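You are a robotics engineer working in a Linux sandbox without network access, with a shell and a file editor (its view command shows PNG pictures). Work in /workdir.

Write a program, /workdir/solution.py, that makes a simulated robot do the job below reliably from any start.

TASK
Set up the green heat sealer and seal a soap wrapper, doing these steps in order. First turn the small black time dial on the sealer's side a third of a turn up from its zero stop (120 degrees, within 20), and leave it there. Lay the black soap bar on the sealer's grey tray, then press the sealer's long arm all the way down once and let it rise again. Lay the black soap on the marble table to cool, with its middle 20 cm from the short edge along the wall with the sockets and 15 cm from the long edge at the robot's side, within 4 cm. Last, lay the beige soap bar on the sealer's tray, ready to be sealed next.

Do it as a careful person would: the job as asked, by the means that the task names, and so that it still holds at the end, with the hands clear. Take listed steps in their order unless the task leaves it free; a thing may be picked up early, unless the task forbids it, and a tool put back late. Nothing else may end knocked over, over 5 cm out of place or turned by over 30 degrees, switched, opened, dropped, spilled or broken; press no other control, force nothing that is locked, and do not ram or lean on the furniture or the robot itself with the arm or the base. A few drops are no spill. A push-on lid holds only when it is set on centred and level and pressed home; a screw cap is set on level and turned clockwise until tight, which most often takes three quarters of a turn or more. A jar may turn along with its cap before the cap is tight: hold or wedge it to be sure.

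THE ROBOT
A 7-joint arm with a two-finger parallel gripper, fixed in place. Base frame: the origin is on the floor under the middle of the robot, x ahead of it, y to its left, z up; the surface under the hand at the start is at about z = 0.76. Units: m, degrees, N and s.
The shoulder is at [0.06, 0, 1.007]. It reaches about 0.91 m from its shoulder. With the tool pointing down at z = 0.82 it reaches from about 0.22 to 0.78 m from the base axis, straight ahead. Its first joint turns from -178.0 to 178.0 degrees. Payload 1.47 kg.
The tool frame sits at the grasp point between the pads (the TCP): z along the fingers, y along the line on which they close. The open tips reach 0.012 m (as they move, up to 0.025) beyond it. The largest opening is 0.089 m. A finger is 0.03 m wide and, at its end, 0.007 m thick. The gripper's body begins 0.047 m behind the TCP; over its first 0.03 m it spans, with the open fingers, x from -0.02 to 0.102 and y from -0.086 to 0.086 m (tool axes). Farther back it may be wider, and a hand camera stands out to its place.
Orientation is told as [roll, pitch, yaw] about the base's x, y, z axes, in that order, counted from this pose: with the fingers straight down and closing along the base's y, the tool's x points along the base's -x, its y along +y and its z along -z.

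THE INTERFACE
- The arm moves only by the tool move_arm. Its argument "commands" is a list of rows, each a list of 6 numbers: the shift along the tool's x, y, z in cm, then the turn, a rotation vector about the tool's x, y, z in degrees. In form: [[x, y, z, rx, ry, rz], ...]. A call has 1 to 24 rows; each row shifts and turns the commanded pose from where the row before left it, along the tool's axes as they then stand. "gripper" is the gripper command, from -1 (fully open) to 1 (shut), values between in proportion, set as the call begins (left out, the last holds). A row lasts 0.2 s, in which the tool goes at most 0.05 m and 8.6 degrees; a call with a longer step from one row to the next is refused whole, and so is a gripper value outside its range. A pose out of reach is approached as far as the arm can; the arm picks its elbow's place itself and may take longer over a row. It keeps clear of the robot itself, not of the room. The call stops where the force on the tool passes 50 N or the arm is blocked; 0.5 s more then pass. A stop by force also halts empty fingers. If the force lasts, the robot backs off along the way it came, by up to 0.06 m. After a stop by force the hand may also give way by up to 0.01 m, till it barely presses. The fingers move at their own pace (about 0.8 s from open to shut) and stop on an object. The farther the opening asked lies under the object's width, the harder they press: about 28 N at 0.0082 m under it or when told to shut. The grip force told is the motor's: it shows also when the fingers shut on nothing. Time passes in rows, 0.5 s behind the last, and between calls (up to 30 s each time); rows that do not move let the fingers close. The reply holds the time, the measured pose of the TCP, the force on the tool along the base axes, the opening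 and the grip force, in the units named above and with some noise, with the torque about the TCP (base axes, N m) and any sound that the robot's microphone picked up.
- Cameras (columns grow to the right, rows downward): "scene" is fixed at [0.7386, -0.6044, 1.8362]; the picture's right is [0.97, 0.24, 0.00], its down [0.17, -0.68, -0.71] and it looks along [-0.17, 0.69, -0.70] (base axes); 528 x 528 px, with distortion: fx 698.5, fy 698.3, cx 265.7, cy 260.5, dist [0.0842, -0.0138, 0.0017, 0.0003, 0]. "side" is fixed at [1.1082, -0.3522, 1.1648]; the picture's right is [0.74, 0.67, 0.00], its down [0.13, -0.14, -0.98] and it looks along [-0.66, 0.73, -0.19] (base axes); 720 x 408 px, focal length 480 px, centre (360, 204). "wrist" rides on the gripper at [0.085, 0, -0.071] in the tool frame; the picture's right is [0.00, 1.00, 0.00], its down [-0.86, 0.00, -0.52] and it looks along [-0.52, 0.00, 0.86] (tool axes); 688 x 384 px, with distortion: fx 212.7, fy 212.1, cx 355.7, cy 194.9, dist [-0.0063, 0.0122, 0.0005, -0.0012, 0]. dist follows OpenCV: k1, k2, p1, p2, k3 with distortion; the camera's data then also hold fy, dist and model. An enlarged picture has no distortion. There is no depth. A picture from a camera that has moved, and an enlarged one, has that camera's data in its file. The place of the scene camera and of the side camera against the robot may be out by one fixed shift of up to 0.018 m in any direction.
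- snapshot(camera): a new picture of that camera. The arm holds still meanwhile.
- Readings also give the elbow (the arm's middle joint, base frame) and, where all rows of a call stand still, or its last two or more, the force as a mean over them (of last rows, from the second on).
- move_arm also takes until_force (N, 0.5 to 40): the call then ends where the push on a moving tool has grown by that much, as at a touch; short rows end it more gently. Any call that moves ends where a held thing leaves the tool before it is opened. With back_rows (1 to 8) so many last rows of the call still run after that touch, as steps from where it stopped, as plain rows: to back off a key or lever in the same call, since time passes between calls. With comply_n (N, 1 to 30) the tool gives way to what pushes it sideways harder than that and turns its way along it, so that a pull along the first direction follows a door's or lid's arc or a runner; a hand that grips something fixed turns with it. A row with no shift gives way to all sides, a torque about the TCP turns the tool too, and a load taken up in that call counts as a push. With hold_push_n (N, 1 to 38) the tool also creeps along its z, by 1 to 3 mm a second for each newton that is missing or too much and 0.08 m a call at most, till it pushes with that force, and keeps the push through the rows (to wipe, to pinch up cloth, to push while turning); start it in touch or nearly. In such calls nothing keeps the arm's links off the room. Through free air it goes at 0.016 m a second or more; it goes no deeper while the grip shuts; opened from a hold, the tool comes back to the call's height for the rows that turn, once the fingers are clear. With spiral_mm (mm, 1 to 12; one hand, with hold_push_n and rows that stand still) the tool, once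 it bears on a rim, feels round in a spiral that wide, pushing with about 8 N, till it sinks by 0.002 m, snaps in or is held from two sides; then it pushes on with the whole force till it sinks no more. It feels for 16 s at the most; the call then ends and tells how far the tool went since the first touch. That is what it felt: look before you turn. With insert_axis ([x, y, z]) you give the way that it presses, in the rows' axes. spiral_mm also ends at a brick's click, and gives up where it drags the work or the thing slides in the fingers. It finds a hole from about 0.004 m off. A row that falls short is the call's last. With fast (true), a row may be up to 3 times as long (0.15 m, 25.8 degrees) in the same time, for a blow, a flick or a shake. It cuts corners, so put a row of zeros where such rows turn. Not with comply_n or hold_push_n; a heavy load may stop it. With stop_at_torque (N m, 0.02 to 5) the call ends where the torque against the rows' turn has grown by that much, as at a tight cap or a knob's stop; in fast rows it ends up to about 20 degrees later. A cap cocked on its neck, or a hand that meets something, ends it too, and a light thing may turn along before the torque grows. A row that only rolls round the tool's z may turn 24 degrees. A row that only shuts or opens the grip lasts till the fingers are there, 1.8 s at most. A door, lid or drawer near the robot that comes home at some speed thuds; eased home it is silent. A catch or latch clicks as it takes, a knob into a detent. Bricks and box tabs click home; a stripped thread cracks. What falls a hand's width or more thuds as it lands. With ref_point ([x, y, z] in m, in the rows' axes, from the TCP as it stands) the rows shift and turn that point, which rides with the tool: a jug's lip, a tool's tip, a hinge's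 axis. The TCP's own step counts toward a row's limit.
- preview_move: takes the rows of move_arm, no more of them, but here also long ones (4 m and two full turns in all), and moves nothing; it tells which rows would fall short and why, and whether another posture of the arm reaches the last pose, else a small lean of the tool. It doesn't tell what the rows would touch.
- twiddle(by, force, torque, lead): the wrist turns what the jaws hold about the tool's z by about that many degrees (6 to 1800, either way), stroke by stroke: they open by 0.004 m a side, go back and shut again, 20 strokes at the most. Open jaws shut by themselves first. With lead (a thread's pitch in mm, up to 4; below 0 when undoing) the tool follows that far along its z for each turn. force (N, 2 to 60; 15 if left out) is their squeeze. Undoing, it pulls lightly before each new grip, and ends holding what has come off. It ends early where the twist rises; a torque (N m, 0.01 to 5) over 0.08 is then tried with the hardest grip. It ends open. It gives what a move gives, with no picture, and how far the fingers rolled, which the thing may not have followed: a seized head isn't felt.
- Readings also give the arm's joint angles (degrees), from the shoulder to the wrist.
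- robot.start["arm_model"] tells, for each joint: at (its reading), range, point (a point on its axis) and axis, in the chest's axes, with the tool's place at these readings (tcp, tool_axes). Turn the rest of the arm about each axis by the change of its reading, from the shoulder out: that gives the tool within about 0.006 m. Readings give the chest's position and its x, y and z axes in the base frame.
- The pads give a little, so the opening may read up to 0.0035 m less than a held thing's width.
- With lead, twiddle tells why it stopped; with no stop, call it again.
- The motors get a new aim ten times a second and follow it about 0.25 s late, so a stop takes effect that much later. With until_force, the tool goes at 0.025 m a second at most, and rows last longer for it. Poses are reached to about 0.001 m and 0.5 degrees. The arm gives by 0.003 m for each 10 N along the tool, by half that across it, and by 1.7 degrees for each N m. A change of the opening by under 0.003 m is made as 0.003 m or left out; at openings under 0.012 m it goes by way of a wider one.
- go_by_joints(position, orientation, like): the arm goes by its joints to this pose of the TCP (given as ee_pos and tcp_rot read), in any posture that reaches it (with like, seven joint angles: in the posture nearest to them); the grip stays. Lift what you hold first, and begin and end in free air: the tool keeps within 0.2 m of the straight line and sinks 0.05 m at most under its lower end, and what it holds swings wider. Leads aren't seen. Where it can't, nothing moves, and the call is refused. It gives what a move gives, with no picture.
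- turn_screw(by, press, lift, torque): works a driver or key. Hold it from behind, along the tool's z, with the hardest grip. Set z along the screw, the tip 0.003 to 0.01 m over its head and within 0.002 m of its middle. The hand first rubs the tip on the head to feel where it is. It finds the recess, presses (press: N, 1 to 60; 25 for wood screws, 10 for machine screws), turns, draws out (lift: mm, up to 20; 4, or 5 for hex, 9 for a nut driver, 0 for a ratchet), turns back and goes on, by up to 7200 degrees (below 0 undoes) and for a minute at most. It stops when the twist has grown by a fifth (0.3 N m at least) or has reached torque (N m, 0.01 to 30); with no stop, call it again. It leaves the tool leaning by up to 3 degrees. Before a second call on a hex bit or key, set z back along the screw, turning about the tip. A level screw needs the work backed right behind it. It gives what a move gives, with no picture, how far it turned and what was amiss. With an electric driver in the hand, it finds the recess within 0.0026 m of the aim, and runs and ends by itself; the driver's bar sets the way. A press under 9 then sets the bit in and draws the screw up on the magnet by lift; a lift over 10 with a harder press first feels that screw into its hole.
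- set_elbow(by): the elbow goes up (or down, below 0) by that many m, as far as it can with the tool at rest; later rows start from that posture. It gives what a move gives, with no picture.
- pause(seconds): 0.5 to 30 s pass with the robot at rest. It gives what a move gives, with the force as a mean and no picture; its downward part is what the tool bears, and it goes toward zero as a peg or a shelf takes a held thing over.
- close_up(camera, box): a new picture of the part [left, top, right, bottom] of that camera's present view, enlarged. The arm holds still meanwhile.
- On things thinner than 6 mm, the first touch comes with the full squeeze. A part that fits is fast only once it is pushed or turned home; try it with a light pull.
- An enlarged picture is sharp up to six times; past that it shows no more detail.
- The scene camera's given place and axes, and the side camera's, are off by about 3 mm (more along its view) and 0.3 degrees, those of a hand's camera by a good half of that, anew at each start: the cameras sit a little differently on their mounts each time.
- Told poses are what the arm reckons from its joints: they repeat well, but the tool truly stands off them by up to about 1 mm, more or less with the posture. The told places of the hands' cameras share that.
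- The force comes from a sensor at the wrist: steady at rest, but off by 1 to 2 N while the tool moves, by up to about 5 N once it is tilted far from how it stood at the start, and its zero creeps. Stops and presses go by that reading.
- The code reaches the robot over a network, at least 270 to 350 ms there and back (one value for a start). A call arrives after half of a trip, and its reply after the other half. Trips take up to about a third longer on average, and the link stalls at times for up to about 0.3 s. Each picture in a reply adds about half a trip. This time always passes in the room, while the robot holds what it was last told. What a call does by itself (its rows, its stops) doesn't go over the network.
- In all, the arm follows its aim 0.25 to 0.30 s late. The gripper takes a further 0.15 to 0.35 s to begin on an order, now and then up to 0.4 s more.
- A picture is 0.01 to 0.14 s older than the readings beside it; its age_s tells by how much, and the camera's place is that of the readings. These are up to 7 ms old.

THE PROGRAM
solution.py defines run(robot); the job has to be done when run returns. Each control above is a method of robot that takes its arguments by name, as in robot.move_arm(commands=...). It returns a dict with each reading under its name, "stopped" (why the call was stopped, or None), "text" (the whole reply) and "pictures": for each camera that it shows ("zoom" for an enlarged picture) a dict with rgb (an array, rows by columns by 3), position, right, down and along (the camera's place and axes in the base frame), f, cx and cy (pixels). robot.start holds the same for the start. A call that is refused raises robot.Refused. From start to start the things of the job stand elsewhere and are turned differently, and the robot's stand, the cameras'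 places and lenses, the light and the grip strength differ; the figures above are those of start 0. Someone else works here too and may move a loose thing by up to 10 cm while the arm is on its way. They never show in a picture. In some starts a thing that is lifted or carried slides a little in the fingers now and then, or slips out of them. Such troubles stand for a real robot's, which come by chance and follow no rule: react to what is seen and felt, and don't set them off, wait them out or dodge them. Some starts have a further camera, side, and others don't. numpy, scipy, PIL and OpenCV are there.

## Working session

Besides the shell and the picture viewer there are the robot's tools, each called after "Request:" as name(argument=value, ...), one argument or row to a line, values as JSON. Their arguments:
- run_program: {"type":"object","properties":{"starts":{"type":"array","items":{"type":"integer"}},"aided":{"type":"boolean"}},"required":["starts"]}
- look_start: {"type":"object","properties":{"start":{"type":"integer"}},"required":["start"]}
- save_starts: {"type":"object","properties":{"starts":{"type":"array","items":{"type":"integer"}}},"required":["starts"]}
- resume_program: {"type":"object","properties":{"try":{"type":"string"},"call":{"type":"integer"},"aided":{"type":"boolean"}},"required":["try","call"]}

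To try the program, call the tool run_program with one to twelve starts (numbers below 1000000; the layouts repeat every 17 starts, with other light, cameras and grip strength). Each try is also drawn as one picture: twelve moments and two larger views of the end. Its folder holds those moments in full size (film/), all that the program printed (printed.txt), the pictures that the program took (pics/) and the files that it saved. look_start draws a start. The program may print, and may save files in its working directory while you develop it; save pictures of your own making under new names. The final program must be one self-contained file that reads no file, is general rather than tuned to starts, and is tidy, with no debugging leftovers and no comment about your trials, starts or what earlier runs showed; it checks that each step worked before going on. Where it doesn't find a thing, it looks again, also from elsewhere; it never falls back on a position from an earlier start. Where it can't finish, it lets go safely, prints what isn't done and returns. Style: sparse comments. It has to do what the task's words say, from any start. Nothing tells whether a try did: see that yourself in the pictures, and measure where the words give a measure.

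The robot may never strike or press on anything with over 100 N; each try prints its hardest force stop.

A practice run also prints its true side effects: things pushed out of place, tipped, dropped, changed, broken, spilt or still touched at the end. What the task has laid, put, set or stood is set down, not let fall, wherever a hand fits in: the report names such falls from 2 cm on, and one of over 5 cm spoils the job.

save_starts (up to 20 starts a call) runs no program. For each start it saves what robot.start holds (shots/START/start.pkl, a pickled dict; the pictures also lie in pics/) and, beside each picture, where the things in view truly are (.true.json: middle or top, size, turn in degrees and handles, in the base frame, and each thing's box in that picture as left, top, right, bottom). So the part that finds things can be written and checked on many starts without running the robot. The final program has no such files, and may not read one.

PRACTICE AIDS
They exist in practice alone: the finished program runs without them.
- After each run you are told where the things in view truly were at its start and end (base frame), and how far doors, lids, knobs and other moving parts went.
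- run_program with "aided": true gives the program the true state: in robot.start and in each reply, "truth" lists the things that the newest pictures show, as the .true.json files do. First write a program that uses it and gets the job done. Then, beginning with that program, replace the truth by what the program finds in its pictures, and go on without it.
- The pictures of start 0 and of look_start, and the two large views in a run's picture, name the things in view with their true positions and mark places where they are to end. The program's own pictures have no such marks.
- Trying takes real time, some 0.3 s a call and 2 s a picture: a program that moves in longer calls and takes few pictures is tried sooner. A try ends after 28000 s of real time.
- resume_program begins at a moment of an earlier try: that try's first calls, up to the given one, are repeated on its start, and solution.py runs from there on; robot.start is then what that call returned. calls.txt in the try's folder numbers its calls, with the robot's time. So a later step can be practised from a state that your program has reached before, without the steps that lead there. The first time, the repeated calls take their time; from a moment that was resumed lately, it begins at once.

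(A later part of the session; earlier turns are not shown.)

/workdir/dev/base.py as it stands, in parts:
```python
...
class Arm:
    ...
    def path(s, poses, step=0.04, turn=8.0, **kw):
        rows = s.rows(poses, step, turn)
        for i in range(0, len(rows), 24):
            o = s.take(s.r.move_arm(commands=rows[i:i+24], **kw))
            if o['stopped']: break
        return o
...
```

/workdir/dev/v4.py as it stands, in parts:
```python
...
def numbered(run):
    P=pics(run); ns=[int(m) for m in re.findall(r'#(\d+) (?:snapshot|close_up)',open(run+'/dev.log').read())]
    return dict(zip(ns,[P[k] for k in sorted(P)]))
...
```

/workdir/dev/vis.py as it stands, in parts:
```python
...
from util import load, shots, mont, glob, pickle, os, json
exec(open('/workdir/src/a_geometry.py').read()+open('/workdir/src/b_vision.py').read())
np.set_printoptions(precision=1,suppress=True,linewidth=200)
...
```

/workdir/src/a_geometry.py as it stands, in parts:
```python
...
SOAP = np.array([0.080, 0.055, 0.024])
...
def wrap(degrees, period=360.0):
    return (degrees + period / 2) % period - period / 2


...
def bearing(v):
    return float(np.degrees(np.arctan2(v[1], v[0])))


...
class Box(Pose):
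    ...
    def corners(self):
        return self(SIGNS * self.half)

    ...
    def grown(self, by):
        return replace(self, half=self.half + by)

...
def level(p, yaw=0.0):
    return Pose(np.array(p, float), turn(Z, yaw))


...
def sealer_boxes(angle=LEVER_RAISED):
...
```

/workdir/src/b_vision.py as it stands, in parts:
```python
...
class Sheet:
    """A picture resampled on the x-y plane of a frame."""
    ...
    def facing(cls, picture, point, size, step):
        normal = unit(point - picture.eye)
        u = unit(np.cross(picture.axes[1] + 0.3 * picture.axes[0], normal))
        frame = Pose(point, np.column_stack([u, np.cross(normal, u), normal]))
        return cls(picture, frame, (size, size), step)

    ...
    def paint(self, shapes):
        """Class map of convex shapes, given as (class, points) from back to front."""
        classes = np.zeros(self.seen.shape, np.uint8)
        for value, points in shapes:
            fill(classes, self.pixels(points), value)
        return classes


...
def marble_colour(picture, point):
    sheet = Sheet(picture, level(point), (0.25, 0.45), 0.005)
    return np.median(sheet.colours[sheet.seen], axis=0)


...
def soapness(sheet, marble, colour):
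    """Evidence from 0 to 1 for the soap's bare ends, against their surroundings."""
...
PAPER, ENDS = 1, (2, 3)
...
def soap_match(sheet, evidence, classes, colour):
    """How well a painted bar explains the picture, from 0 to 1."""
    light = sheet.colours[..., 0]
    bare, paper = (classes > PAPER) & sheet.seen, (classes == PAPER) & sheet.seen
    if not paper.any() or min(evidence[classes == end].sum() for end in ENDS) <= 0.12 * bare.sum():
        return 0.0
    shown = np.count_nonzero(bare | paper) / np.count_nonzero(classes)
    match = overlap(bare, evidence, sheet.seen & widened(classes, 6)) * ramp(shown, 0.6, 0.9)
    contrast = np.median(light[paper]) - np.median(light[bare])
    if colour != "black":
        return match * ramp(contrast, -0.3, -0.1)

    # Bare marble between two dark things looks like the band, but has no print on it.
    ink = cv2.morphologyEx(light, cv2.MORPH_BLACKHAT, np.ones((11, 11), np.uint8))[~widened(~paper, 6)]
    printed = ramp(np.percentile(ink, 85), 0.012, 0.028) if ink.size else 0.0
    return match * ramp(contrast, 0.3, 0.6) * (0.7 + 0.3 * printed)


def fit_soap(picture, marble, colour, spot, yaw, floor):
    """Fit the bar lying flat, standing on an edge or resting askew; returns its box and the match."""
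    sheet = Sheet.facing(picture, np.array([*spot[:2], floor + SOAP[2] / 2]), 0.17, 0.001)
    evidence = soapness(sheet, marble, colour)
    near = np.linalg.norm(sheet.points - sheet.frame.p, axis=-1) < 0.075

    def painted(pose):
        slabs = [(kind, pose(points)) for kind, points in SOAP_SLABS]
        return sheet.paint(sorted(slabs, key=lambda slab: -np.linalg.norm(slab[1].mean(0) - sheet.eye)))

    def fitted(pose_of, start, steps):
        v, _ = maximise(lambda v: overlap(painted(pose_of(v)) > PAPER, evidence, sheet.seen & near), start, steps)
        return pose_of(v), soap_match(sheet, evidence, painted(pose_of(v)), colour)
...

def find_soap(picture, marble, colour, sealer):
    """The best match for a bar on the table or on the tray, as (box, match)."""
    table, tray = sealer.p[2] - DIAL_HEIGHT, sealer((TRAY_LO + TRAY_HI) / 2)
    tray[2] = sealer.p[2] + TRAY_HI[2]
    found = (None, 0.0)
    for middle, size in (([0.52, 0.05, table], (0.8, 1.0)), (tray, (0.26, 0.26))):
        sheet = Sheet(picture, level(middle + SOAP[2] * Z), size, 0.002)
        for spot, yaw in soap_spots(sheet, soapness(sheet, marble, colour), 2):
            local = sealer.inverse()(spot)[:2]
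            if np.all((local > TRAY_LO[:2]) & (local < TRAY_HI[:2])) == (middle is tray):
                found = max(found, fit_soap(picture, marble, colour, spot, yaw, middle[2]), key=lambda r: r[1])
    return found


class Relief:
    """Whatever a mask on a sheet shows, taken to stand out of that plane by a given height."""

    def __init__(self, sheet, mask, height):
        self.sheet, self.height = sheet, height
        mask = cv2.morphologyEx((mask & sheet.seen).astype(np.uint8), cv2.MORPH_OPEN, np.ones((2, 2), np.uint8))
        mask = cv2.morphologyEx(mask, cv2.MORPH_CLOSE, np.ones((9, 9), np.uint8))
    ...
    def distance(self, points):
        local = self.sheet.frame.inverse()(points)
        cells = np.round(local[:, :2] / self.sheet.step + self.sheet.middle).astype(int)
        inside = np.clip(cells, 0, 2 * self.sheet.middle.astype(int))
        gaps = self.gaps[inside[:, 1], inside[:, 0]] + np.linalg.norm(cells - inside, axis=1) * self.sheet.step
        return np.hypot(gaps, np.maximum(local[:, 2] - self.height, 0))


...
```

```bash
cd /workdir && cat src/a_geometry.py src/c_arm.py src/d_plan.py
```

```text
"""Set the heat sealer's dial, seal the black soap, lay it out to cool and load the beige one."""
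from dataclasses import dataclass, replace
from functools import lru_cache
from itertools import product

import cv2
import numpy as np
from scipy.optimize import minimize
from scipy.spatial.transform import Rotation

TABLE_Z = 0.76
DIAL_TURN = 120.0
COOL_FROM_WALL_EDGE, COOL_FROM_NEAR_EDGE, COOL_TOLERANCE = 0.20, 0.15, 0.04

WALL_GAP, PLUG_DEPTH, CLUTTER_HEIGHT = 0.022, 0.038, 0.035

SOAP = np.array([0.080, 0.055, 0.024])
BAND = 0.040
COLOURS = ("black", "beige")

# The sealer's own frame: origin in the middle of the dial's label, x from the hinge
# to the handle, y into the housing, z up.
DIAL_HEIGHT, LABEL_HALF, KNOB_RADIUS, KNOB_LENGTH = 0.030, 0.020, 0.011, 0.015
ROUNDING = 0.0035
HINGE = np.array([-0.035, 0.040, 0.055])
POINTER_AT_ZERO = -120.0
LEVER_RAISED, HANDLE_REACH, HANDLE_TOP = 22.0, 0.245, 0.031
TRAY_LO, TRAY_HI = np.array([0.060, -0.154, -0.030]), np.array([0.210, 0.028, 0.028])

UPPER_ARM, FOREARM, FOREARM_CRANK, WRIST_OFFSET, HAND_LENGTH = 0.298, 0.351, 12.75, 0.076, 0.247
MAX_OPENING, FINGER_HALF = 0.089, 0.015
TILTS = (-50, -40, -25, -12, 0, 10, 18, 26, 35, 45)
HOVER, CARRY_HEIGHT, EASY_BEND = 0.10, 0.035, 22.0
AMPLE, TIGHT_PLACING, TIGHT_GRASPING = 0.022, 0.008, 0.003
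OPEN_TABLE = np.array([0.27, -0.28, 0.0])  # from the table's corner

X, Y, Z = np.eye(3)
FLIP, TOOL_AT_ZERO = np.diag([1.0, -1.0, -1.0]), np.diag([-1.0, 1.0, -1.0])
SIGNS = np.array(list(product((-1.0, 1.0), repeat=3)))


class Unfinished(Exception):
    pass


# ---------------------------------------------------------------- geometry

def turn(axis, degrees):
    return Rotation.from_rotvec(np.asarray(axis) * np.radians(degrees)).as_matrix()


def wrap(degrees, period=360.0):
    return (degrees + period / 2) % period - period / 2


def unit(v):
    return v / np.linalg.norm(v)


def bearing(v):
    return float(np.degrees(np.arctan2(v[1], v[0])))


@dataclass
class Pose:
    p: np.ndarray
    R: np.ndarray

    def __call__(self, points):
        return np.asarray(points, float) @ self.R.T + self.p

    def __matmul__(self, other):
        return replace(other, p=self(other.p), R=self.R @ other.R)

    def inverse(self):
        return Pose(-self.R.T @ self.p, self.R.T)

    def shifted(self, by):
        return replace(self, p=self.p + by)

    def angle_to(self, other):
        return np.degrees(Rotation.from_matrix(self.R.T @ other.R).magnitude())


@dataclass
class Box(Pose):
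    half: np.ndarray

    def corners(self):
        return self(SIGNS * self.half)

    def distance(self, points):
        d = np.abs((points - self.p) @ self.R) - self.half
        return np.linalg.norm(np.maximum(d, 0), axis=-1) + np.minimum(d.max(-1), 0)

    def grown(self, by):
        return replace(self, half=self.half + by)

    def samples(self, spacing=0.014):
        grid = [np.linspace(-h, h, int(np.ceil(2 * h / spacing)) + 1) for h in self.half]
        points = np.array(list(product(*grid)))
        return self(points[np.isclose(np.abs(points), self.half).sum(1) >= 2])


def level(p, yaw=0.0):
    return Pose(np.array(p, float), turn(Z, yaw))


def box(lo, hi):
    lo, hi = np.array(lo, float), np.array(hi, float)
    return Box((lo + hi) / 2, np.eye(3), np.abs(hi - lo) / 2)


def hand(p, heading, tilt=0.0, lean=0.0):
    """Tool pose with the camera side toward `heading` and the fingers tilted that way."""
    R = Rotation.from_euler("ZYX", [heading, -tilt, lean], degrees=True).as_matrix()
    return Pose(np.array(p, float), R @ FLIP)


def fingertip(opening):
    """How far the tips reach beyond the TCP: the fingers swing on links."""
    return np.sqrt(0.055 ** 2 - (opening / 2 - 0.009) ** 2) - 0.030


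def finger_boxes(opening):
    tip, gap = fingertip(opening), opening / 2
    parts = [box([-0.022, -0.052, -0.077], [0.022, 0.052, -0.045])]
    for s in (-1, 1):
        parts += [box([-FINGER_HALF, s * gap, tip - 0.04], [FINGER_HALF, s * (gap + 0.007), tip]),
                  box([-0.008, s * gap, tip - 0.04], [0.008, s * (gap + 0.013), tip - 0.014]),
                  box([-0.013, s * gap, tip - 0.055], [0.013, s * (gap + 0.024), tip - 0.038]),
                  box([-0.010, s * 0.01, -0.085], [0.010, s * (gap + 0.045), tip - 0.053])]
    return parts


HAND_BACK = [box([-0.038, -0.050, -0.150], [0.038, 0.050, -0.077]),
             box([-0.045, -0.045, -0.290], [0.045, 0.045, -0.150]),
             box([-0.066, -0.020, -0.125], [-0.035, 0.020, -0.075]),
             box([0.072, -0.014, -0.096], [0.104, 0.014, -0.060]),
             box([0.038, -0.005, -0.125], [0.075, 0.005, -0.085])]


def lever_frame(angle):
    return Pose(HINGE, turn(-Y, angle))


@lru_cache(maxsize=None)
def sealer_boxes(angle=LEVER_RAISED):
    lever = lever_frame(angle)
    return {"housing": box([-0.055, 0, -0.025], [0.265, 0.080, 0.025]),
            "label": box([-LABEL_HALF, -0.001, -LABEL_HALF], [LABEL_HALF, 0, LABEL_HALF]),
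            "sticker": box([0.205, -0.001, -0.012], [0.259, 0, 0.012]),
            "knob": box([-KNOB_RADIUS, -KNOB_LENGTH, -KNOB_RADIUS], [KNOB_RADIUS, 0, KNOB_RADIUS]),
            "strip": box([0.025, 0.030, 0.025], [0.245, 0.050, 0.032]),
            "tray": box([*TRAY_LO[:2], 0.025], TRAY_HI),
            "cheeks": box([-0.056, 0.007, 0.021], [-0.013, 0.073, 0.073]),
            "pressure bar": lever @ box([0.06, -0.008, -0.023], [0.28, 0.008, -0.012]),
            "lever": lever @ box([-0.018, -0.021, -0.012], [0.302, 0.021, 0.009]),
            "handle": lever @ box([0.225, -0.026, 0.014], [0.295, 0.026, HANDLE_TOP])}




# --------------------------------------------------------------------- arm

def grip_command(opening):
    return float(np.clip(1 - 2 * opening / MAX_OPENING, -1, 1))


class Arm:
    """Moves the tool through lists of poses and keeps the latest readings."""

    def __init__(self, robot):
        self.robot = robot
        self.shoulder = np.add(robot.start["chest position"], robot.start["arm_model"]["point"][1])
        self.note(robot.start)

    def note(self, reply):
        R = Rotation.from_euler("xyz", reply["tcp_rot"], degrees=True).as_matrix()
        self.pose = Pose(np.array(reply["ee_pos"], float), R @ TOOL_AT_ZERO)
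        self.opening, self.joints = reply["grip_width"], reply["joint angles"]
        self.force = np.array(reply.get("mean force", reply["ft_force"]), float)
        return not reply["stopped"]

    def azimuth(self, p):
        return bearing(p - self.shoulder)

    def twist(self, pose):
        """The hand's heading counted from the arm's direction: roughly the last joint's angle."""
        return wrap(bearing(pose.R[:, 1]) + 90 - self.azimuth(pose.p))

    def span_and_bend(self, pose):
        """With the elbow up: the wrist's distance from the shoulder and the fingers' angle under the forearm."""
        fingers = pose.R[:, 2]
        wrist = pose.p - HAND_LENGTH * fingers - self.shoulder
        outward = unit(wrist * [1, 1, 0])
        wrist -= WRIST_OFFSET * unit(outward - (outward @ fingers) * fingers)
        span = np.linalg.norm(wrist)
        cosine = np.clip((span ** 2 + FOREARM ** 2 - UPPER_ARM ** 2) / (2 * span * FOREARM), -1, 1)
        forearm = bearing([wrist @ outward, wrist[2]]) - np.degrees(np.arccos(cosine)) - FOREARM_CRANK
        return span, forearm - bearing([fingers @ outward, fingers[2]])

    def bend(self, pose):
        return self.span_and_bend(pose)[1]

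    def reaches(self, pose):
        """Within reach and clear of the straight wrist, where the joints wind themselves up."""
        span, bend = self.span_and_bend(pose)
        return 0.17 < span < 0.63 and bend > 8 and abs(self.twist(pose)) < 160

    def wound_up(self):
        return abs(self.joints[2]) > 55 or abs(self.joints[4]) > 100

    def swung(self, pose, p):
        """The pose taken to another place with its twist kept."""
        return Pose(p, turn(Z, self.azimuth(p) - self.azimuth(pose.p)) @ pose.R)

    def between(self, a, b, step=0.035, degrees=7.0):
        """Poses from a to b that turn the way round which the last joint allows."""
        def angles(pose):
            heading, pitch, lean = Rotation.from_matrix(pose.R @ FLIP).as_euler("ZYX", degrees=True)
            azimuth = self.azimuth(pose.p)
            return np.array([azimuth + wrap(heading - azimuth), -pitch, lean])

        first, change = angles(a), angles(b) - angles(a)
        count = int(max(np.linalg.norm(b.p - a.p) / step, np.linalg.norm(change) / degrees)) + 1
        return [hand(a.p + (b.p - a.p) * k / count, *(first + change * k / count)) for k in range(1, count + 1)]

    def follow(self, poses, step=0.045, aimed=None, **options):
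        """True if the tool came through without a stop and without falling short.

        `aimed` is the pose last commanded, to count from where a load holds the tool off it.
        """
        rows, places, at = [], [], aimed or self.pose
        for pose in poses:
            spin = Rotation.from_matrix(at.R.T @ pose.R).as_rotvec(degrees=True)
            count = int(max(np.linalg.norm(pose.p - at.p) / step, np.linalg.norm(spin) / 8.4)) + 1
            for k in range(count):
                R = at.R @ Rotation.from_rotvec(spin * k / count, degrees=True).as_matrix()
                rows.append((np.r_[(pose.p - at.p) @ R * 100, spin] / count).tolist())
                places.append(at.p + (pose.p - at.p) * (k + 1) / count)
            at = pose
        for k in range(0, len(rows), 24):
            free = self.note(self.robot.move_arm(commands=rows[k:k + 24], **options))
            if not free or np.linalg.norm(self.pose.p - places[k:k + 24][-1]) > 0.008:
                return False
        return self.pose.angle_to(at) < 4

    def move(self, pose, step=0.035, **options):
        return self.follow(self.between(self.pose, pose, step), **options)

    def go_by_joints(self, pose):
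        orientation = Rotation.from_matrix(pose.R @ TOOL_AT_ZERO).as_euler("xyz", degrees=True)
        elbow_up = [self.azimuth(pose.p), -20, 0, 110, 0, 75, -self.twist(pose)]
        try:
            return self.note(self.robot.go_by_joints(position=pose.p.tolist(), orientation=orientation.tolist(),
                                                     like=elbow_up))
        except self.robot.Refused:
            return self.move(pose)

    def grip(self, opening):
        for _ in range(3):
            if self.note(self.robot.move_arm(commands=[[0] * 6], gripper=grip_command(opening))):
                break

    def steady_force(self, seconds=0.5):
        self.note(self.robot.pause(seconds=seconds))
        return self.force

    def picture(self):
        return Picture(self.robot.snapshot(camera="wrist")["pictures"]["wrist"], self.pose, self.opening)

    def close_up(self, picture, point, radius):
        half = radius * picture.focal / np.linalg.norm(point - picture.eye)
        middle = np.clip(picture.project(point), half, picture.size - half)
        frame = [int(v) for v in (*(middle - half), *(middle + half))]
        return Picture(self.robot.close_up(camera="wrist", box=frame)["pictures"]["zoom"], self.pose, self.opening)


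# ---------------------------------------------------------------- planning

@dataclass
class Grasp(Pose):
    width: float
    opening: float


@lru_cache(maxsize=None)
def hand_points(millimetres):
    return np.vstack([part.samples() for part in finger_boxes(millimetres / 1000)]
                     + [part.grown(0.004).samples(0.02) for part in HAND_BACK])


def hand_shape(opening):
    return hand_points(round(opening * 1000))


def release_opening(width):
    return min(width + 0.014, MAX_OPENING)


def cheapest(options, further_cost):
    """Branch and bound over (cost, option) pairs; returns the best total and its option."""
    best, choice = np.inf, None
    for cost, option in sorted(options, key=lambda pair: pair[0]):
        if cost >= best:
            break
        total = cost + further_cost(option, best - cost)
        if total < best:
            best, choice = total, option
    return best, choice


class Workplace:
    """What has been seen of the table, and ways for the hand to move there without a bump."""

    def __init__(self, arm, picture, marble, sealer, corner):
        self.arm, self.marble, self.sealer, self.corner = arm, marble, sealer, corner
        self.soaps, self.failed_grasps = {}, []
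        self.spot_soaps(picture, COLOURS)
        self.plugs = find_plugs(picture, corner)
        self.clutter = find_clutter(picture, marble, corner, self.boxes())

    def spot_sealer(self, picture):
        """The sealer as this picture shows it, or None; it replaces the known one if that has been moved."""
        for guess in (self.sealer, None):
            sealer, match = find_sealer(picture, self.marble, guess)
            if match > 0.65:
                if np.linalg.norm(sealer.p - self.sealer.p) > 0.012 or sealer.angle_to(self.sealer) > 2.5:
                    self.sealer = sealer
                return sealer
        return None

    def spot_soaps(self, picture, colours):
        seen = {}
        for colour in colours:
            soap, match = find_soap(picture, self.marble, colour, self.sealer)
            jumped = soap and colour in self.soaps and np.linalg.norm(soap.p - self.soaps[colour].p) > 0.12
            if match > (0.7 if jumped else 0.6):
                seen[colour] = self.soaps[colour] = soap
        return seen

    def boxes(self, without=None):
        soaps = [soap for colour, soap in self.soaps.items() if colour != without]
        return [self.sealer @ part for part in sealer_boxes().values()] + soaps

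    def above_support(self, points):
        tray = self.sealer @ box(TRAY_LO, TRAY_HI)
        return min(points[:, 2].min() - self.corner.p[2], tray.distance(points).min())

    def wall_room(self, points):
        return WALL_GAP - self.corner.inverse()(points)[:, 1].max()

    def clearance(self, points, without):
        """Room to the sides, for a hand that works close over the table or the tray."""
        parts = dict(sealer_boxes(), tray=box(TRAY_LO, TRAY_HI - 0.018 * Z))
        local = self.sealer.inverse()(points)
        return min(self.wall_room(points),
                   self.plugs.distance(points).min(),
                   self.clutter.distance(points).min() + TIGHT_PLACING,
                   *(part.distance(local).min() for part in parts.values()),
                   *(soap.distance(points).min() for colour, soap in self.soaps.items() if colour != without))

    def crowding(self, pose, shape, without, least):
        """Cost of coming down to the pose and rising from it; infinite if that can't be done."""
        if not (self.arm.reaches(pose) and self.arm.reaches(pose.shifted(HOVER * Z))):
            return np.inf
        points, room = pose(shape), AMPLE
        for height in np.linspace(0, HOVER, 4):
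            room = min(room, self.clearance(points + height * Z, without))
            if room < least:
                return np.inf
        return 1 - room / AMPLE + max(EASY_BEND - self.arm.bend(pose), 0) / 40

    def grasps(self, soap):
        heights = soap.corners()[:, 2]
        tips = max(heights.min() + 0.004, heights.max() - 0.033)
        for axis, sign, tilt, shift in product((1, 0), (1, -1), TILTS, (0, -0.012, 0.012)):
            closing, width = sign * soap.R[:, axis], SOAP[axis]
            if abs(closing[2]) > 0.4:
                continue
            forward = unit(np.cross(Z, closing))
            R = np.column_stack([forward, closing, np.cross(forward, closing)]) @ turn(Y, tilt)
            p = soap.p + shift * forward - (fingertip(width) - 0.010) * R[:, 2]
            p[2] = tips - fingertip(width) * R[2, 2] + np.abs(R[2, :2]) @ [FINGER_HALF, width / 2 + 0.007]
            for opening in sorted({min(width + gap, MAX_OPENING) for gap in (0.011, 0.016, 0.022)}):
                grasp = Grasp(p, R, width, opening)
                cost = (((tilt - 18) / 40) ** 2 + ((width + 0.022 - opening) / 0.02) ** 2 + 25 * abs(shift)
                        + 0.3 * (axis == 0) + abs(self.arm.twist(grasp)) / 1000)
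                tried = sum(grasp.angle_to(old) < 15 and np.linalg.norm(p - old.p) < 0.01
                            for old in self.failed_grasps)
                yield cost + 0.6 * tried, grasp

    def grasp_crowding(self, colour, grasp):
        shape = hand_shape(grasp.opening)
        if (self.above_support(grasp(hand_shape(grasp.width))) < 0.002
                or self.soaps[colour].distance(grasp(shape)).min() < 0.003):
            return np.inf
        return self.crowding(grasp, shape, colour, TIGHT_GRASPING)

    def placing_crowding(self, colour, pose, held, width):
        if not self.arm.reaches(pose) or self.above_support(pose(hand_shape(width))) < 0.002:
            return np.inf
        shape = np.vstack([hand_shape(release_opening(width)), held.samples()])
        return self.crowding(pose, shape, colour, TIGHT_PLACING)

    def plan_placing(self, colour, grasp, held, spots):
        """The best (cost, tool pose) that lays the held bar flat on one of the (cost, place) spots."""
        flat = min((np.eye(3), FLIP), key=lambda R: (R @ held.R.T)[2, 2])
        options = []
        for (cost, spot), yaw in product(spots, range(0, 360, 15)):
            pose = Pose(spot + SOAP[2] / 2 * Z, turn(Z, yaw) @ flat) @ held.inverse()
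            options.append((cost + abs(self.arm.twist(pose) - self.arm.twist(grasp)) / 1500, pose))
        return cheapest(options, lambda pose, _: self.placing_crowding(colour, pose, held, grasp.width))

    def plan_grasp(self, colour, spots):
        soap, hopeless = self.soaps[colour], set()

        def further_cost(grasp, budget):
            held = grasp.inverse() @ soap
            grip = (*np.round(held.p, 3), *np.round(np.abs(held.R[2]), 2))
            cost = np.inf if grip in hopeless else self.grasp_crowding(colour, grasp)
            if cost < budget:
                cost += self.plan_placing(colour, grasp, held, spots)[0]
                if cost == np.inf:
                    hopeless.add(grip)
            return cost

        return cheapest(self.grasps(soap), further_cost)[1]

    def route(self, goal, shape, margin, without=None):
        """Poses to the goal that rise over what is in the way and keep from sweeping along the wall."""
        start, boxes = self.arm.pose, self.boxes(without)
        poses = self.arm.between(start, goal, 0.028)
        far = np.linalg.norm((goal.p - start.p)[:2]) > 0.12 or start.angle_to(goal) > 30
        if far and min(self.wall_room(pose(shape)) for pose in poses) < PLUG_DEPTH + margin:
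            hub = np.array([*self.corner(OPEN_TABLE)[:2], min(start.p[2], goal.p[2])])
            stops = [start, self.arm.swung(start, hub), self.arm.swung(goal, hub), goal]
            poses = [pose for a, b in zip(stops, stops[1:]) for pose in self.arm.between(a, b, 0.028)]

        def room(points):
            return min(self.above_support(points), *(part.distance(points).min() for part in boxes + [self.clutter]))

        ends = [(end.p, room(end(shape))) for end in (start, goal)]
        bend = min(EASY_BEND, self.arm.bend(start), self.arm.bend(goal)) - 4
        heights = []
        for pose in poses:
            needed = min(margin, *(gap + 0.25 * np.linalg.norm(pose.p - p) for p, gap in ends)) - 0.002
            raised = (pose.shifted(h * Z) for h in np.arange(0, 0.3, 0.005))
            free = next((up for up in raised if room(up(shape)) >= needed and self.arm.bend(up) >= bend), None)
            if free is None:
                raise Unfinished("there is no free way for the hand")
            heights.append(free.p[2] - pose.p[2])
        lifts = [max(heights[max(k - 1, 0):k + 2]) for k in range(len(poses))]
        poses = [pose.shifted(lift * Z) for pose, lift in zip(poses, lifts)]

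        # Straight up and straight down at the ends, with a halt so that the arm doesn't cut the corner.
        up = [start.shifted(max(poses[0].p[2] - start.p[2], 0) * Z)] * 2 if lifts[0] else []
        return up + poses + ([poses[-1], goal] if lifts[-1] else [])

    def way_out(self, soap):
        """The shift that draws a bar on the table clear of the tray's overhang."""
        below, points = self.sealer @ box(TRAY_LO, TRAY_HI - 0.02 * Z), soap.samples()
        shifts = (-d * self.sealer.R[:, 0] for d in np.arange(0, 0.05, 0.004))
        return next((shift for shift in shifts if below.distance(points + shift).min() > 0.008), np.zeros(3))

    def tray_spots(self):
        return [(20 * abs(y + 0.06) + 10 * abs(x - 0.132), self.sealer([x, y, TRAY_HI[2]]))
                for x, y in product((0.132, 0.122), (-0.06, -0.066, -0.072))]

    def cooling_place(self):
        return self.corner([COOL_FROM_NEAR_EDGE, -COOL_FROM_WALL_EDGE, 0])

    def cooling_spots(self):
        return [(0.0, self.cooling_place())] + [(0.45, self.cooling_place() + turn(Z, a) @ [0.012, 0, 0])
                                                for a in range(0, 360, 60)]

    def spare_spots(self):
        """Places on the open table, away from the cooling place, to put a bar down for a while."""
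        spots = [self.corner(OPEN_TABLE + [x, y, 0]) for x, y in product((-0.06, 0), (0, -0.06, -0.12, -0.18))]
        return [(np.linalg.norm(spot - self.corner(OPEN_TABLE)), spot) for spot in spots
                if np.linalg.norm(spot - self.cooling_place()) > 0.14]

    def on_tray(self, soap):
        corners = self.sealer.inverse()(soap.corners())
        inside = np.all(corners[:, :2] > TRAY_LO[:2] + 0.005) and np.all(corners[:, :2] < [TRAY_HI[0] - 0.005, 0.015])
        return inside and abs(corners[:, 2].max() - TRAY_HI[2] - SOAP[2]) < 0.015

    def cooling(self, soap):
        return np.linalg.norm(soap.p - self.cooling_place() - SOAP[2] / 2 * Z) < 0.6 * COOL_TOLERANCE
```

```bash
cd /workdir && cat dev/edge.py dev/v4.py build.sh; ls runs/ | tail -8; ls runs/016_start5 | head -20; cat dev/hooks.py
```

```text
_load = Job.load
def _staged(self, colour):
    arm, work = self.arm, self.work
    x, y, yaw = {'black': (0.028, -0.105, 10), 'beige': (0.030, -0.095, 25)}[colour]
    if colour not in _ST:
        _ST[colour] = True
        spot = lambda: [(0.0, work.sealer([-0.05, y, -DIAL_HEIGHT]))]
        for _ in range(4):
            grasp = self.plan(colour, work.tray_spots)
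            taken = self.pick(colour, grasp)
            if taken: break
            self.rise(grasp.opening)
        held = taken.inverse() @ work.soaps.pop(colour)
        shape = np.vstack([hand_shape(taken.width), held.samples()])
        at = lambda x: min((Pose(work.sealer([x, y, SOAP[2] / 2 - DIAL_HEIGHT]), turn(Z, yaw + k * 90)) @ held.inverse() for k in range(4)), key=lambda p: p.angle_to(hand([0, 0, 0], yaw, 18)))
        arm.move(arm.pose.shifted(CARRY_HEIGHT * Z), step=0.008)
        self.carry(colour, at(-0.02).shifted(CARRY_HEIGHT * Z), shape)
        arm.move(at(-0.02).shifted(0.008 * Z), step=0.005)
        arm.move(at(x).shifted(0.008 * Z), step=0.004, until_force=4)
        arm.move(arm.pose.shifted(-0.012 * Z), step=0.001, until_force=3)
        self.rise(release_opening(taken.width))
        _log('STAGED', colour)
    _load(self, colour)
Job.load = _staged
_trace(Workplace, 'way_out', True)
_d0 = _d
def _d(v): return str(v) if isinstance(v, np.ndarray) and v.shape == (3,) else _d0(v)
import sys,re; sys.path.insert(0,'/workdir/dev')
from v1 import *
def numbered(run):
    P=pics(run); ns=[int(m) for m in re.findall(r'#(\d+) (?:snapshot|close_up)',open(run+'/dev.log').read())]
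    return dict(zip(ns,[P[k] for k in sorted(P)]))
if __name__=='__main__':
    P=numbered('/workdir/runs/014_start30'); marble=S.marble_colour(P[3][0],[0.42,0.03,0.76]); sealer=S.level([0.62,0.35,0.79])
    for n in P:
        if 30<n<82:
            s,m=S.find_sealer(P[n][0],marble,sealer); print(n,np.round(s.p,3),round(S.bearing(s.R[:,0]),1),round(m,2),end=' | ')
    rows=[]
    for n,spot in ((70,(0.641,0.235,0.772)),(88,(0.751,0.283,0.83)),(92,(0.751,0.283,0.83)),(114,(0.751,0.283,0.83)),(128,(0.751,0.283,0.83))):
        pic,c,_=P[n]; sh=S.Sheet.facing(pic,np.array(spot),0.17,0.00065); px=pic.project(sh.points).astype(np.float32)
        rgb=cv2.remap(np.ascontiguousarray(c['rgb'][...,::-1]),px,None,cv2.INTER_LINEAR)
        g=lambda a:cv2.cvtColor(np.clip(a*255,0,255).astype(np.uint8),cv2.COLOR_GRAY2BGR)
        rows.append(np.vstack([rgb,g(S.soapness(sh,marble,'black'))]))
    cv2.imwrite('/workdir/dev/m1.png',np.hstack(rows))
#!/bin/sh
cd /workdir && python - "$@" <<'PY'
import glob, sys
parts = [open(f).read().strip('\n') for f in sorted(glob.glob('src/*.py')) + sys.argv[1:]]
open('solution.py', 'w').write('\n\n\n'.join(parts) + '\n')
PY
python -m py_compile solution.py && wc -l solution.py
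015_start1015
015_start1016
015_start1017
015_start1018
015_start1019
015_start30
016_start5
016_start8
calls.txt
dev.log
film
film.png
log.pkl
pics
printed.txt
solution.py


# ---- development hooks
import pickle as _pk, traceback as _tb
np.set_printoptions(precision=4, suppress=True, linewidth=220)
_LOG = open('dev.log', 'w'); _PICS = []; _ST = {'depth': 0, 'truth': [], 'n': 0}
def _log(*a): print('  ' * _ST['depth'] + ' '.join(str(x) for x in a), file=_LOG, flush=True)
def _d(v):
    if isinstance(v, Pose):
        h, t, l = Rotation.from_matrix(v.R @ (FLIP if v.R[2, 2] < 0 and not isinstance(v, Box) else np.eye(3))).as_euler('ZYX', degrees=True)
        return '<%s h%.1f t%.1f l%.1f%s>' % (v.p, h, -t, l, ' w%.3f o%.3f' % (v.width, v.opening) if isinstance(v, Grasp) else '')
    if isinstance(v, dict): return '{' + ', '.join(k + ':' + _d(x) for k, x in v.items()) + '}'
    if isinstance(v, tuple): return '(' + ', '.join(_d(x) for x in v) + ')'
    if isinstance(v, (float, np.floating)): return '%.4f' % v
    if isinstance(v, (str, bool, np.bool_, int, type(None))): return str(v)
    return '.'
def _trace(owner, name, quiet=False):
    f = owner[name] if isinstance(owner, dict) else getattr(owner, name)
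    def g(*a, **k):
        args = ' '.join(s for s in map(_d, a) if s != '.')
        if not quiet: _log('>', name, args)
        _ST['depth'] += 1
        try: r = f(*a, **k)
        finally: _ST['depth'] -= 1
        if quiet or r is not None: _log('<', name, [x for x in a if isinstance(x, str)] or '', _d(r))
        return r
    owner.__setitem__(name, g) if isinstance(owner, dict) else setattr(owner, name, g)
for _n in [n for n in vars(Job) if not n.startswith('_') and n not in ('dial_pose', 'dial_arc', 'press_pose', 'holding', 'sealer_views', 'table_views', 'aim', 'bars_at_dial', 'look', 'plan')]: _trace(Job, _n)
for _n in ('find_sealer', 'find_dial', 'find_corner', 'find_soap', 'read_pointer', 'lever_angle'): _trace(globals(), _n, True)
_trace(Workplace, 'plan_grasp', True)
class _Proxy:
    def __init__(s, r): s._r = r; s.start = r.start; s.Refused = r.Refused; s.last = r.start
    def __getattr__(s, name):
        def call(**k):
            k = _inject(s, name, k)
            o = getattr(s._r, name)(**k); _ST['n'] += 1
            if 'ee_pos' in o:
                s.last = o
                _log('#%d' % _ST['n'], name[:5], len(k.get('commands', [])), {a: round(b, 2) for a, b in k.items() if a in ('gripper', 'until_force')} or '', 't', o['t'], o['ee_pos'], 'F', o.get('mean force', o['ft_force']), 'w', o['grip_width'], o['grip_force'], 'q', [round(q) for q in o['joint angles']], o.get('heard', ''), (o['stopped'] or '')[:110])
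            else:
                tr = [(t['name'][:11], t.get('now', t.get('centre')), *([t['yaw'], t['tilt']] if 'yaw' in t else [])) for t in o.get('truth', []) if t['name'] in ('soap bar', 'sealer time dial', 'sealer arm')]
                _log('#%d' % _ST['n'], name, tr)
                _PICS.append((name, o.get('truth'), np.array(s.last['ee_pos']), Rotation.from_euler('xyz', s.last['tcp_rot'], degrees=True).as_matrix() @ TOOL_AT_ZERO, s.last['grip_width']))
            return o
        return call
def _inject(proxy, name, k): return k
_run = run
def run(robot):
    try: _run(_Proxy(robot))
    except Exception: _log(_tb.format_exc()); print(_tb.format_exc()[-600:])
    _pk.dump(_PICS, open('log.pkl', 'wb'))
```

```bash
cd /workdir && grep -n "STAGED" -A60 runs/016_start5/dev.log | cut -c1-260 | head -90
```

```text
126:STAGED black
127-> load black
128-  > bring black
129-    > locate black
130-      > travel <[0.4665 0.0715 1.18  ] h1.0 t15.0 l0.0>
131-        #60 move_ 13 {'gripper': -1.0} t 118.3 [0.4688, 0.0716, 1.1819] F [0.2, 0.0, -0.6] w 0.0887 0.2 q [-26, -25, 27, 107, 12, 81, -2]  
132-      #61 snapshot [('sealer time', 119.3), ('soap bar', [0.65, 0.193, 0.772], -170.0, 0), ('sealer arm', 22.0), ('soap bar', [0.48, 0.018, 0.772], -177.0, 0)]
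133-      < find_soap ['black'] (<[0.653  0.196  0.7717] h9.4 t-0.0 l0.0>, 0.8566)
134-      < find_soap ['beige'] (<[0.4826 0.0205 0.7717] h2.3 t-0.0 l0.0>, 0.7916)
135-    < locate ['black'] <[0.653  0.196  0.7717] h9.4 t-0.0 l0.0>
136-    < plan_grasp ['black'] <[0.6375 0.1935 0.7891] h9.4 t18.0 l-0.0 w0.055 o0.077>
137-    > transfer black <[0.6375 0.1935 0.7891] h9.4 t18.0 l-0.0 w0.055 o0.077>
138-      > pick black <[0.6375 0.1935 0.7891] h9.4 t18.0 l-0.0 w0.055 o0.077>
139-        > travel <[0.6375 0.1935 0.8891] h9.4 t18.0 l-0.0 w0.055 o0.077> 0.0770
140-          #62 move_ 13 {'gripper': -0.73} t 123.6 [0.6372, 0.1925, 0.8871] F [0.1, -0.2, -0.9] w 0.0767 0.1 q [-15, 25, 37, 109, -30, 36, 30]  
141-        #63 snapshot [('sealer time', 119.3), ('soap bar', [0.65, 0.193, 0.772], -170.0, 0), ('sealer arm', 22.0), ('soap bar', [0.48, 0.018, 0.772], -177.0, 0)]
142-        < find_soap ['black'] (<[0.6484 0.1978 0.7717] h16.2 t-0.0 l0.0>, 0.5408)
143-        < find_soap ['beige'] (None, 0.0000)
144-    > locate black
145-      > travel <[0.4665 0.0715 1.18  ] h1.0 t15.0 l0.0>
146-        #64 move_ 13 {'gripper': -1.0} t 128.1 [0.4651, 0.0711, 1.1801] F [0.2, -0.2, -0.8] w 0.0887 0.0 q [-28, -26, 28, 108, 13, 80, -2]  
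147-      #65 snapshot [('sealer time', 119.3), ('soap bar', [0.65, 0.193, 0.772], -170.0, 0), ('sealer arm', 22.0), ('soap bar', [0.48, 0.018, 0.772], -177.0, 0)]
148-      < find_soap ['black'] (<[0.6529 0.1956 0.7717] h9.4 t-0.0 l0.0>, 0.8591)
149-      < find_soap ['beige'] (<[0.4825 0.0205 0.7717] h2.6 t-0.0 l0.0>, 0.7819)
150-    < locate ['black'] <[0.6529 0.1956 0.7717] h9.4 t-0.0 l0.0>
151-    < plan_grasp ['black'] <[0.6493 0.195  0.7891] h9.4 t18.0 l0.0 w0.055 o0.077>
152-    > transfer black <[0.6493 0.195  0.7891] h9.4 t18.0 l0.0 w0.055 o0.077>
153-      > pick black <[0.6493 0.195  0.7891] h9.4 t18.0 l0.0 w0.055 o0.077>
154-        > travel <[0.6493 0.195  0.8891] h9.4 t18.0 l0.0 w0.055 o0.077> 0.0770
155-          #66 move_ 14 {'gripper': -0.73} t 133.1 [0.6496, 0.1952, 0.888] F [1.1, -0.3, -0.6] w 0.0767 0.1 q [-15, 28, 38, 105, -32, 38, 31]  
156-        #67 snapshot [('sealer time', 119.3), ('soap bar', [0.65, 0.193, 0.772], -170.0, 0), ('sealer arm', 22.0), ('soap bar', [0.48, 0.018, 0.772], -177.0, 0)]
157-        < find_soap ['black'] (<[0.648  0.1983 0.7717] h17.9 t-0.0 l0.0>, 0.4755)
158-        < find_soap ['beige'] (None, 0.0000)
159-    > locate black
160-      > travel <[0.4665 0.0715 1.18  ] h1.0 t15.0 l0.0>
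161-        #68 move_ 14 {'gripper': -1.0} t 137.8 [0.4648, 0.071, 1.1794] F [0.5, -0.5, -1.1] w 0.0887 0.2 q [-29, -27, 29, 108, 14, 80, -3]  
162-      #69 snapshot [('sealer time', 119.3), ('soap bar', [0.65, 0.193, 0.772], -170.0, 0), ('sealer arm', 22.0), ('soap bar', [0.48, 0.018, 0.772], -177.0, 0)]
163-      < find_soap ['black'] (<[0.6531 0.1957 0.7717] h9.6 t-0.0 l0.0>, 0.8573)
164-      < find_soap ['beige'] (<[0.4832 0.0206 0.7717] h2.1 t-0.0 l0.0>, 0.7842)
165-    < locate ['black'] <[0.6531 0.1957 0.7717] h9.6 t-0.0 l0.0>
166-    < plan_grasp ['black'] <[0.6377 0.1931 0.7891] h9.6 t18.0 l0.0 w0.055 o0.077>
167-    > transfer black <[0.6377 0.1931 0.7891] h9.6 t18.0 l0.0 w0.055 o0.077>
168-      > pick black <[0.6377 0.1931 0.7891] h9.6 t18.0 l0.0 w0.055 o0.077>
169-        > travel <[0.6377 0.1931 0.8891] h9.6 t18.0 l0.0 w0.055 o0.077> 0.0770
170-          #70 move_ 13 {'gripper': -0.73} t 142.8 [0.6374, 0.1932, 0.889] F [0.4, -0.1, -0.5] w 0.0767 0.1 q [-16, 26, 39, 109, -32, 37, 31]  
171-        #71 snapshot [('sealer time', 119.3), ('soap bar', [0.65, 0.193, 0.772], -170.0, 0), ('sealer arm', 22.0), ('soap bar', [0.48, 0.018, 0.772], -177.0, 0)]
172-        < find_soap ['black'] (<[0.6483 0.1979 0.7717] h16.1 t-0.0 l0.0>, 0.5428)
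173-        < find_soap ['beige'] (None, 0.0000)
174-    > locate black
175-      > travel <[0.4665 0.0715 1.18  ] h1.0 t15.0 l0.0>
176-        #72 move_ 13 {'gripper': -1.0} t 147.3 [0.4658, 0.0703, 1.1793] F [0.5, -0.1, -1.0] w 0.0887 0.0 q [-33, -27, 31, 108, 15, 81, -4]  
177-      #73 snapshot [('sealer time', 119.3), ('soap bar', [0.65, 0.193, 0.772], -170.0, 0), ('sealer arm', 22.0), ('soap bar', [0.48, 0.018, 0.772], -177.0, 0)]
178-      < find_soap ['black'] (<[0.6528 0.1957 0.7717] h9.6 t-0.0 l0.0>, 0.8581)
179-      < find_soap ['beige'] (<[0.4825 0.0213 0.7717] h2.9 t-0.0 l0.0>, 0.7855)
180-    < locate ['black'] <[0.6528 0.1957 0.7717] h9.6 t-0.0 l0.0>
181-    < plan_grasp ['black'] <[0.6492 0.1951 0.7891] h9.6 t18.0 l0.0 w0.055 o0.077>
182-    > transfer black <[0.6492 0.1951 0.7891] h9.6 t18.0 l0.0 w0.055 o0.077>
183-      > pick black <[0.6492 0.1951 0.7891] h9.6 t18.0 l0.0 w0.055 o0.077>
184-        > travel <[0.6492 0.1951 0.8891] h9.6 t18.0 l0.0 w0.055 o0.077> 0.0770
185-          #74 move_ 14 {'gripper': -0.73} t 153.1 [0.6501, 0.194, 0.8893] F [0.2, -0.3, -0.9] w 0.0767 0.0 q [-18, 29, 41, 105, -35, 39, 33]  
186-        #75 snapshot [('sealer time', 119.3), ('soap bar', [0.65, 0.193, 0.772], -170.0, 0), ('sealer arm', 22.0), ('soap bar', [0.48, 0.018, 0.772], -177.0, 0)]
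```

```bash
cd /workdir && cat > dev/v7.py <<'EOF'
import sys; sys.path.insert(0,'/workdir/dev')
from v4 import *
P=numbered('/workdir/runs/016_start5')
ims=[]
for n in (63,67):
    pic,c,_=P[n]; ims.append(np.ascontiguousarray(c['rgb'][...,::-1]))
cv2.imwrite('/workdir/dev/m1.png',np.vstack(ims))
EOF
python dev/v7.py; cat dev/bench.py
```

```text
import sys,os; os.environ['OMP_NUM_THREADS']='1'; os.environ['OPENBLAS_NUM_THREADS']='1'; sys.path.insert(0,'/workdir/dev')
from v1 import *
from multiprocessing import Pool
cv2.setNumThreads(1)
items=pickle.load(open('/workdir/dev/items.pkl','rb'))
colour=sys.argv[1]; tag=sys.argv[2]
if len(sys.argv)>3: exec(open(sys.argv[3]).read(),S.__dict__)
def pic(it):
    run,f,truth,p,R,w=it
    c=json.load(open(f.replace('.png','.json'))); c['rgb']=cv2.imread(f)[...,::-1]
    return S.Picture(c,S.Pose(p,R),w)
def dorun(run):
    its=[i for i in items if i[0]==run]; marble=S.marble_colour(pic(its[0]),[0.42,0.03,0.76])
    sealer=S.level([t for t in its[0][2] if t['name']=='sealer time dial'][0]['pivot'])
    bars=[t for t in its[0][2] if t['name']=='soap bar']; last={'black':np.array(bars[0]['centre']),'beige':np.array(bars[-1]['centre'])}
    out=[]
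    for it in its:
        P=pic(it); bars=[t for t in it[2] if t['name']=='soap bar']; mine=None
        if len(bars)==2: mine=bars[colour=='beige']; last={'black':np.array(bars[0]['centre']),'beige':np.array(bars[1]['centre'])}
        elif bars:
            c=np.array(bars[0]['centre']); k=min(last,key=lambda k:np.linalg.norm(last[k]-c)); last[k]=c
            mine=bars[0] if k==colour else None
        vis=0;d=0
        if mine:
            b=S.Box(np.array(mine['centre']),S.turn(S.Z,mine['yaw']),S.SOAP/2); px=P.project(b.samples(0.01))
            ok=np.all((px>=0)&(px<P.size-1),1); q=np.clip(px,0,P.size-1).astype(int)
            vis=(ok&(P.open_view[q[:,1],q[:,0]]>0)).mean(); d=np.linalg.norm(b.p-P.eye)
        s,m=S.find_soap(P,marble,colour,sealer)
        e=np.linalg.norm(s.p-mine['centre']) if (s is not None and mine) else 1
        ey=abs(S.wrap(S.bearing(s.R[:,0])-mine['yaw'],180)) if (s is not None and mine) else 0
        out.append((it[1],vis,d,float(m),e,ey,mine['centre'] if mine else None,None if s is None else s.p))
    return out
if __name__=='__main__':
    with Pool(2) as p: res=sum(p.map(dorun,sorted({i[0] for i in items}),1),[])
    pickle.dump(res,open('/workdir/dev/res_%s_%s.pkl'%(colour,tag),'wb'))
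    for nm,sel in (('table near',lambda r:r[6][2]<0.78 and r[2]<0.3),('table far',lambda r:r[6][2]<0.78 and r[2]>=0.3),('tray',lambda r:abs(r[6][2]-0.83)<0.002)):
        a=np.array([r[3:6] for r in res if r[1]>0.95 and sel(r)]); g=a[a[:,0]>0.6]
        print(nm,len(a),'found',len(g),'match pct5/25/50',np.round(np.percentile(a[:,0],[5,25,50]),2),'err mm 50/95/max',np.round(1000*np.percentile(g[:,1],[50,95,100]),1),'yaw',np.round(np.percentile(g[:,2],[50,95,100]),1))
    print('false',[(r[0][14:-10].replace('/pics',''),round(r[3],2),round(r[4],3),round(r[1],2)) for r in res if r[3]>0.55 and r[4]>0.02])
    print('missed',[(r[0][14:-10].replace('/pics',''),round(r[3],2),round(r[2],2)) for r in res if r[3]<0.6 and r[1]>0.95][:60])
```

View /workdir/dev/m1.png

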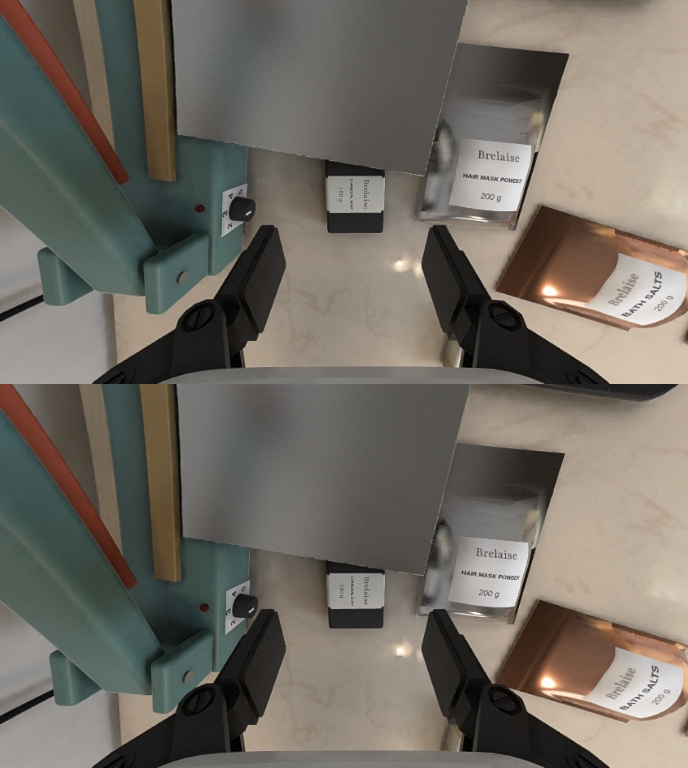

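```bash
cd /workdir && cp -r src dev/src_015 && python - <<'EOF'
import re
p='src/b_vision.py'; s=open(p).read()
s=s.replace('''    if not paper.any() or min(evidence[classes == end].sum() for end in ENDS) <= 0.12 * bare.sum():
        return 0.0
''','''    ends = [evidence[classes == end] for end in ENDS]
    if not (paper.any() and bare.any()) or any(end.sum() < 0.24 * end.size for end in ends):
        return 0.0
''')
s=s.replace('''def fit_soap(picture, marble, colour, spot, yaw, floor):
    """Fit the bar lying flat, standing on an edge or resting askew; returns its box and the match."""
    sheet = Sheet.facing(picture, np.array([*spot[:2], floor + SOAP[2] / 2]), 0.17, 0.001)
    evidence = soapness(sheet, marble, colour)
''','''def fit_soap(picture, marble, colour, spot, yaw, floor, covers=()):
    """Fit the bar lying flat, standing on an edge or resting askew; returns its box and the match."""
    sheet = Sheet.facing(picture, np.array([*spot[:2], floor + SOAP[2] / 2]), 0.17, 0.001)
    uncovered = sheet.paint([(1, cover.corners()) for cover in covers]) == 0
    evidence = soapness(sheet, marble, colour) * uncovered
''')
s=s.replace('''        return sheet.paint(sorted(slabs, key=lambda slab: -np.linalg.norm(slab[1].mean(0) - sheet.eye)))
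''','''        return sheet.paint(sorted(slabs, key=lambda slab: -np.linalg.norm(slab[1].mean(0) - sheet.eye))) * uncovered
''')
s=s.replace('''def find_soap(picture, marble, colour, sealer):''','''def find_soap(picture, marble, colour, sealer, known=None):''')
s=s.replace('''                found = max(found, fit_soap(picture, marble, colour, spot, yaw, middle[2]), key=lambda r: r[1])
    return found
''','''                found = max(found, fit_soap(picture, marble, colour, spot, yaw, middle[2]), key=lambda r: r[1])

    # A bar with one end hidden by the tray can be told only where it is expected.
    plate = sealer @ sealer_boxes()["tray"].grown(0.003)
    if found[1] < 0.72 and known and known.p[2] < tray[2] and plate.distance(known.corners()).min() < 0.04:
        partial = fit_soap(picture, marble, colour, known.p, bearing(known.R[:, 0]), table, [plate])
        if np.linalg.norm(partial[0].p - known.p) < 0.012:
            found = max(found, partial, key=lambda r: r[1])
    return found
''')
open(p,'w').write(s)
p='src/d_plan.py'; s=open(p).read()
s=s.replace('''            soap, match = find_soap(picture, self.marble, colour, self.sealer)
            jumped = soap and colour in self.soaps and np.linalg.norm(soap.p - self.soaps[colour].p) > 0.12
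''','''            known = self.soaps.get(colour)
            soap, match = find_soap(picture, self.marble, colour, self.sealer, known)
            jumped = soap and known and np.linalg.norm(soap.p - known.p) > 0.12
''')
open(p,'w').write(s)
EOF
cat > dev/v8.py <<'EOF'
import sys; sys.path.insert(0,'/workdir/dev')
from v4 import *
for run in ('016_start5','016_start8'):
    P=numbered('/workdir/runs/'+run); ks=sorted(P)
    marble=S.marble_colour(P[ks[0]][0],[0.42,0.03,0.76])
    sealer=S.level([t for t in P[ks[0]][2] if t['name']=='sealer time dial'][0]['pivot'])
    known=None
    for n in ks[-26:-10]:
        pic,c,tr=P[n]
        s,m=S.find_soap(pic,marble,'black',sealer,known)
        b=[t for t in tr if t['name']=='soap bar'][0]
        print(run,n,round(pic.eye[2],2),np.round(1000*(s.p-b['centre']),1) if s else None,round(S.wrap(S.bearing(s.R[:,0])-b['yaw'],180),1) if s else None,round(m,2))
        if m>0.6: known=s
EOF
python dev/v8.py
```

```text
016_start5 46 0.92 [-1.5 -1.3  0. ] 0.3 0.82
016_start5 49 0.88 [-1.1 -1.1  0. ] 0.6 0.78
016_start5 61 1.27 [3.1 2.8 0. ] -0.3 0.86
016_start5 63 0.98 [0.4 3.8 0. ] 3.8 0.72
016_start5 65 1.27 [2.7 2.9 0. ] 0.4 0.86
016_start5 67 0.98 [0.5 3.8 0. ] 3.8 0.74
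016_start5 69 1.27 [3.1 2.6 0. ] -0.3 0.86
016_start5 71 0.98 [0.3 4.2 0. ] 4.5 0.71
016_start5 73 1.27 [2.8 2.7 0. ] -0.4 0.86
016_start5 75 0.98 [0.6 3.6 0. ] 3.4 0.73
016_start5 77 1.27 [3.1 2.7 0. ] -0.3 0.86
016_start5 79 0.98 [-0.1  4.2  0. ] 4.5 0.73
016_start5 81 1.27 [3.  2.7 0. ] -0.1 0.85
016_start5 83 0.98 [0.5 3.4 0. ] 3.9 0.75
016_start5 85 1.27 [3.  2.5 0. ] -0.8 0.86
016_start5 87 0.98 [0.2 3.5 0. ] 3.7 0.73
016_start8 37 0.93 [2.5 3.  0. ] -0.4 0.74
016_start8 40 0.89 [2.5 2.3 0. ] -1.0 0.7
016_start8 51 1.27 [ 4.8 -1.   0. ] -0.3 0.84
016_start8 53 0.98 [ 2.  -0.1  0. ] 2.1 0.79
016_start8 55 1.27 [ 4.7 -1.   0. ] -0.4 0.84
016_start8 57 0.98 [ 2.3 -1.   0. ] 1.4 0.8
016_start8 59 1.27 [ 5.2 -0.9  0. ] -0.2 0.84
016_start8 61 0.99 [ 1.7 -1.3  0. ] 1.5 0.79
016_start8 63 1.27 [ 5.3 -0.8  0. ] 0.1 0.83
016_start8 65 0.99 [ 2.3 -0.9  0. ] 0.4 0.8
016_start8 67 0.98 [ 2.5 -0.7  0. ] 0.7 0.79
016_start8 69 0.92 [ 1.5 -0.6  0. ] 2.9 0.76
016_start8 73 1.02 [ 2.7 -0.4  0. ] 1.4 0.79
016_start8 75 0.98 [ 2.  -0.3  0. ] 2.2 0.78
016_start8 77 1.27 [ 4.5 -0.4  0. ] 0.0 0.82
016_start8 79 0.99 [ 2.  -0.4  0. ] 1.4 0.79
```

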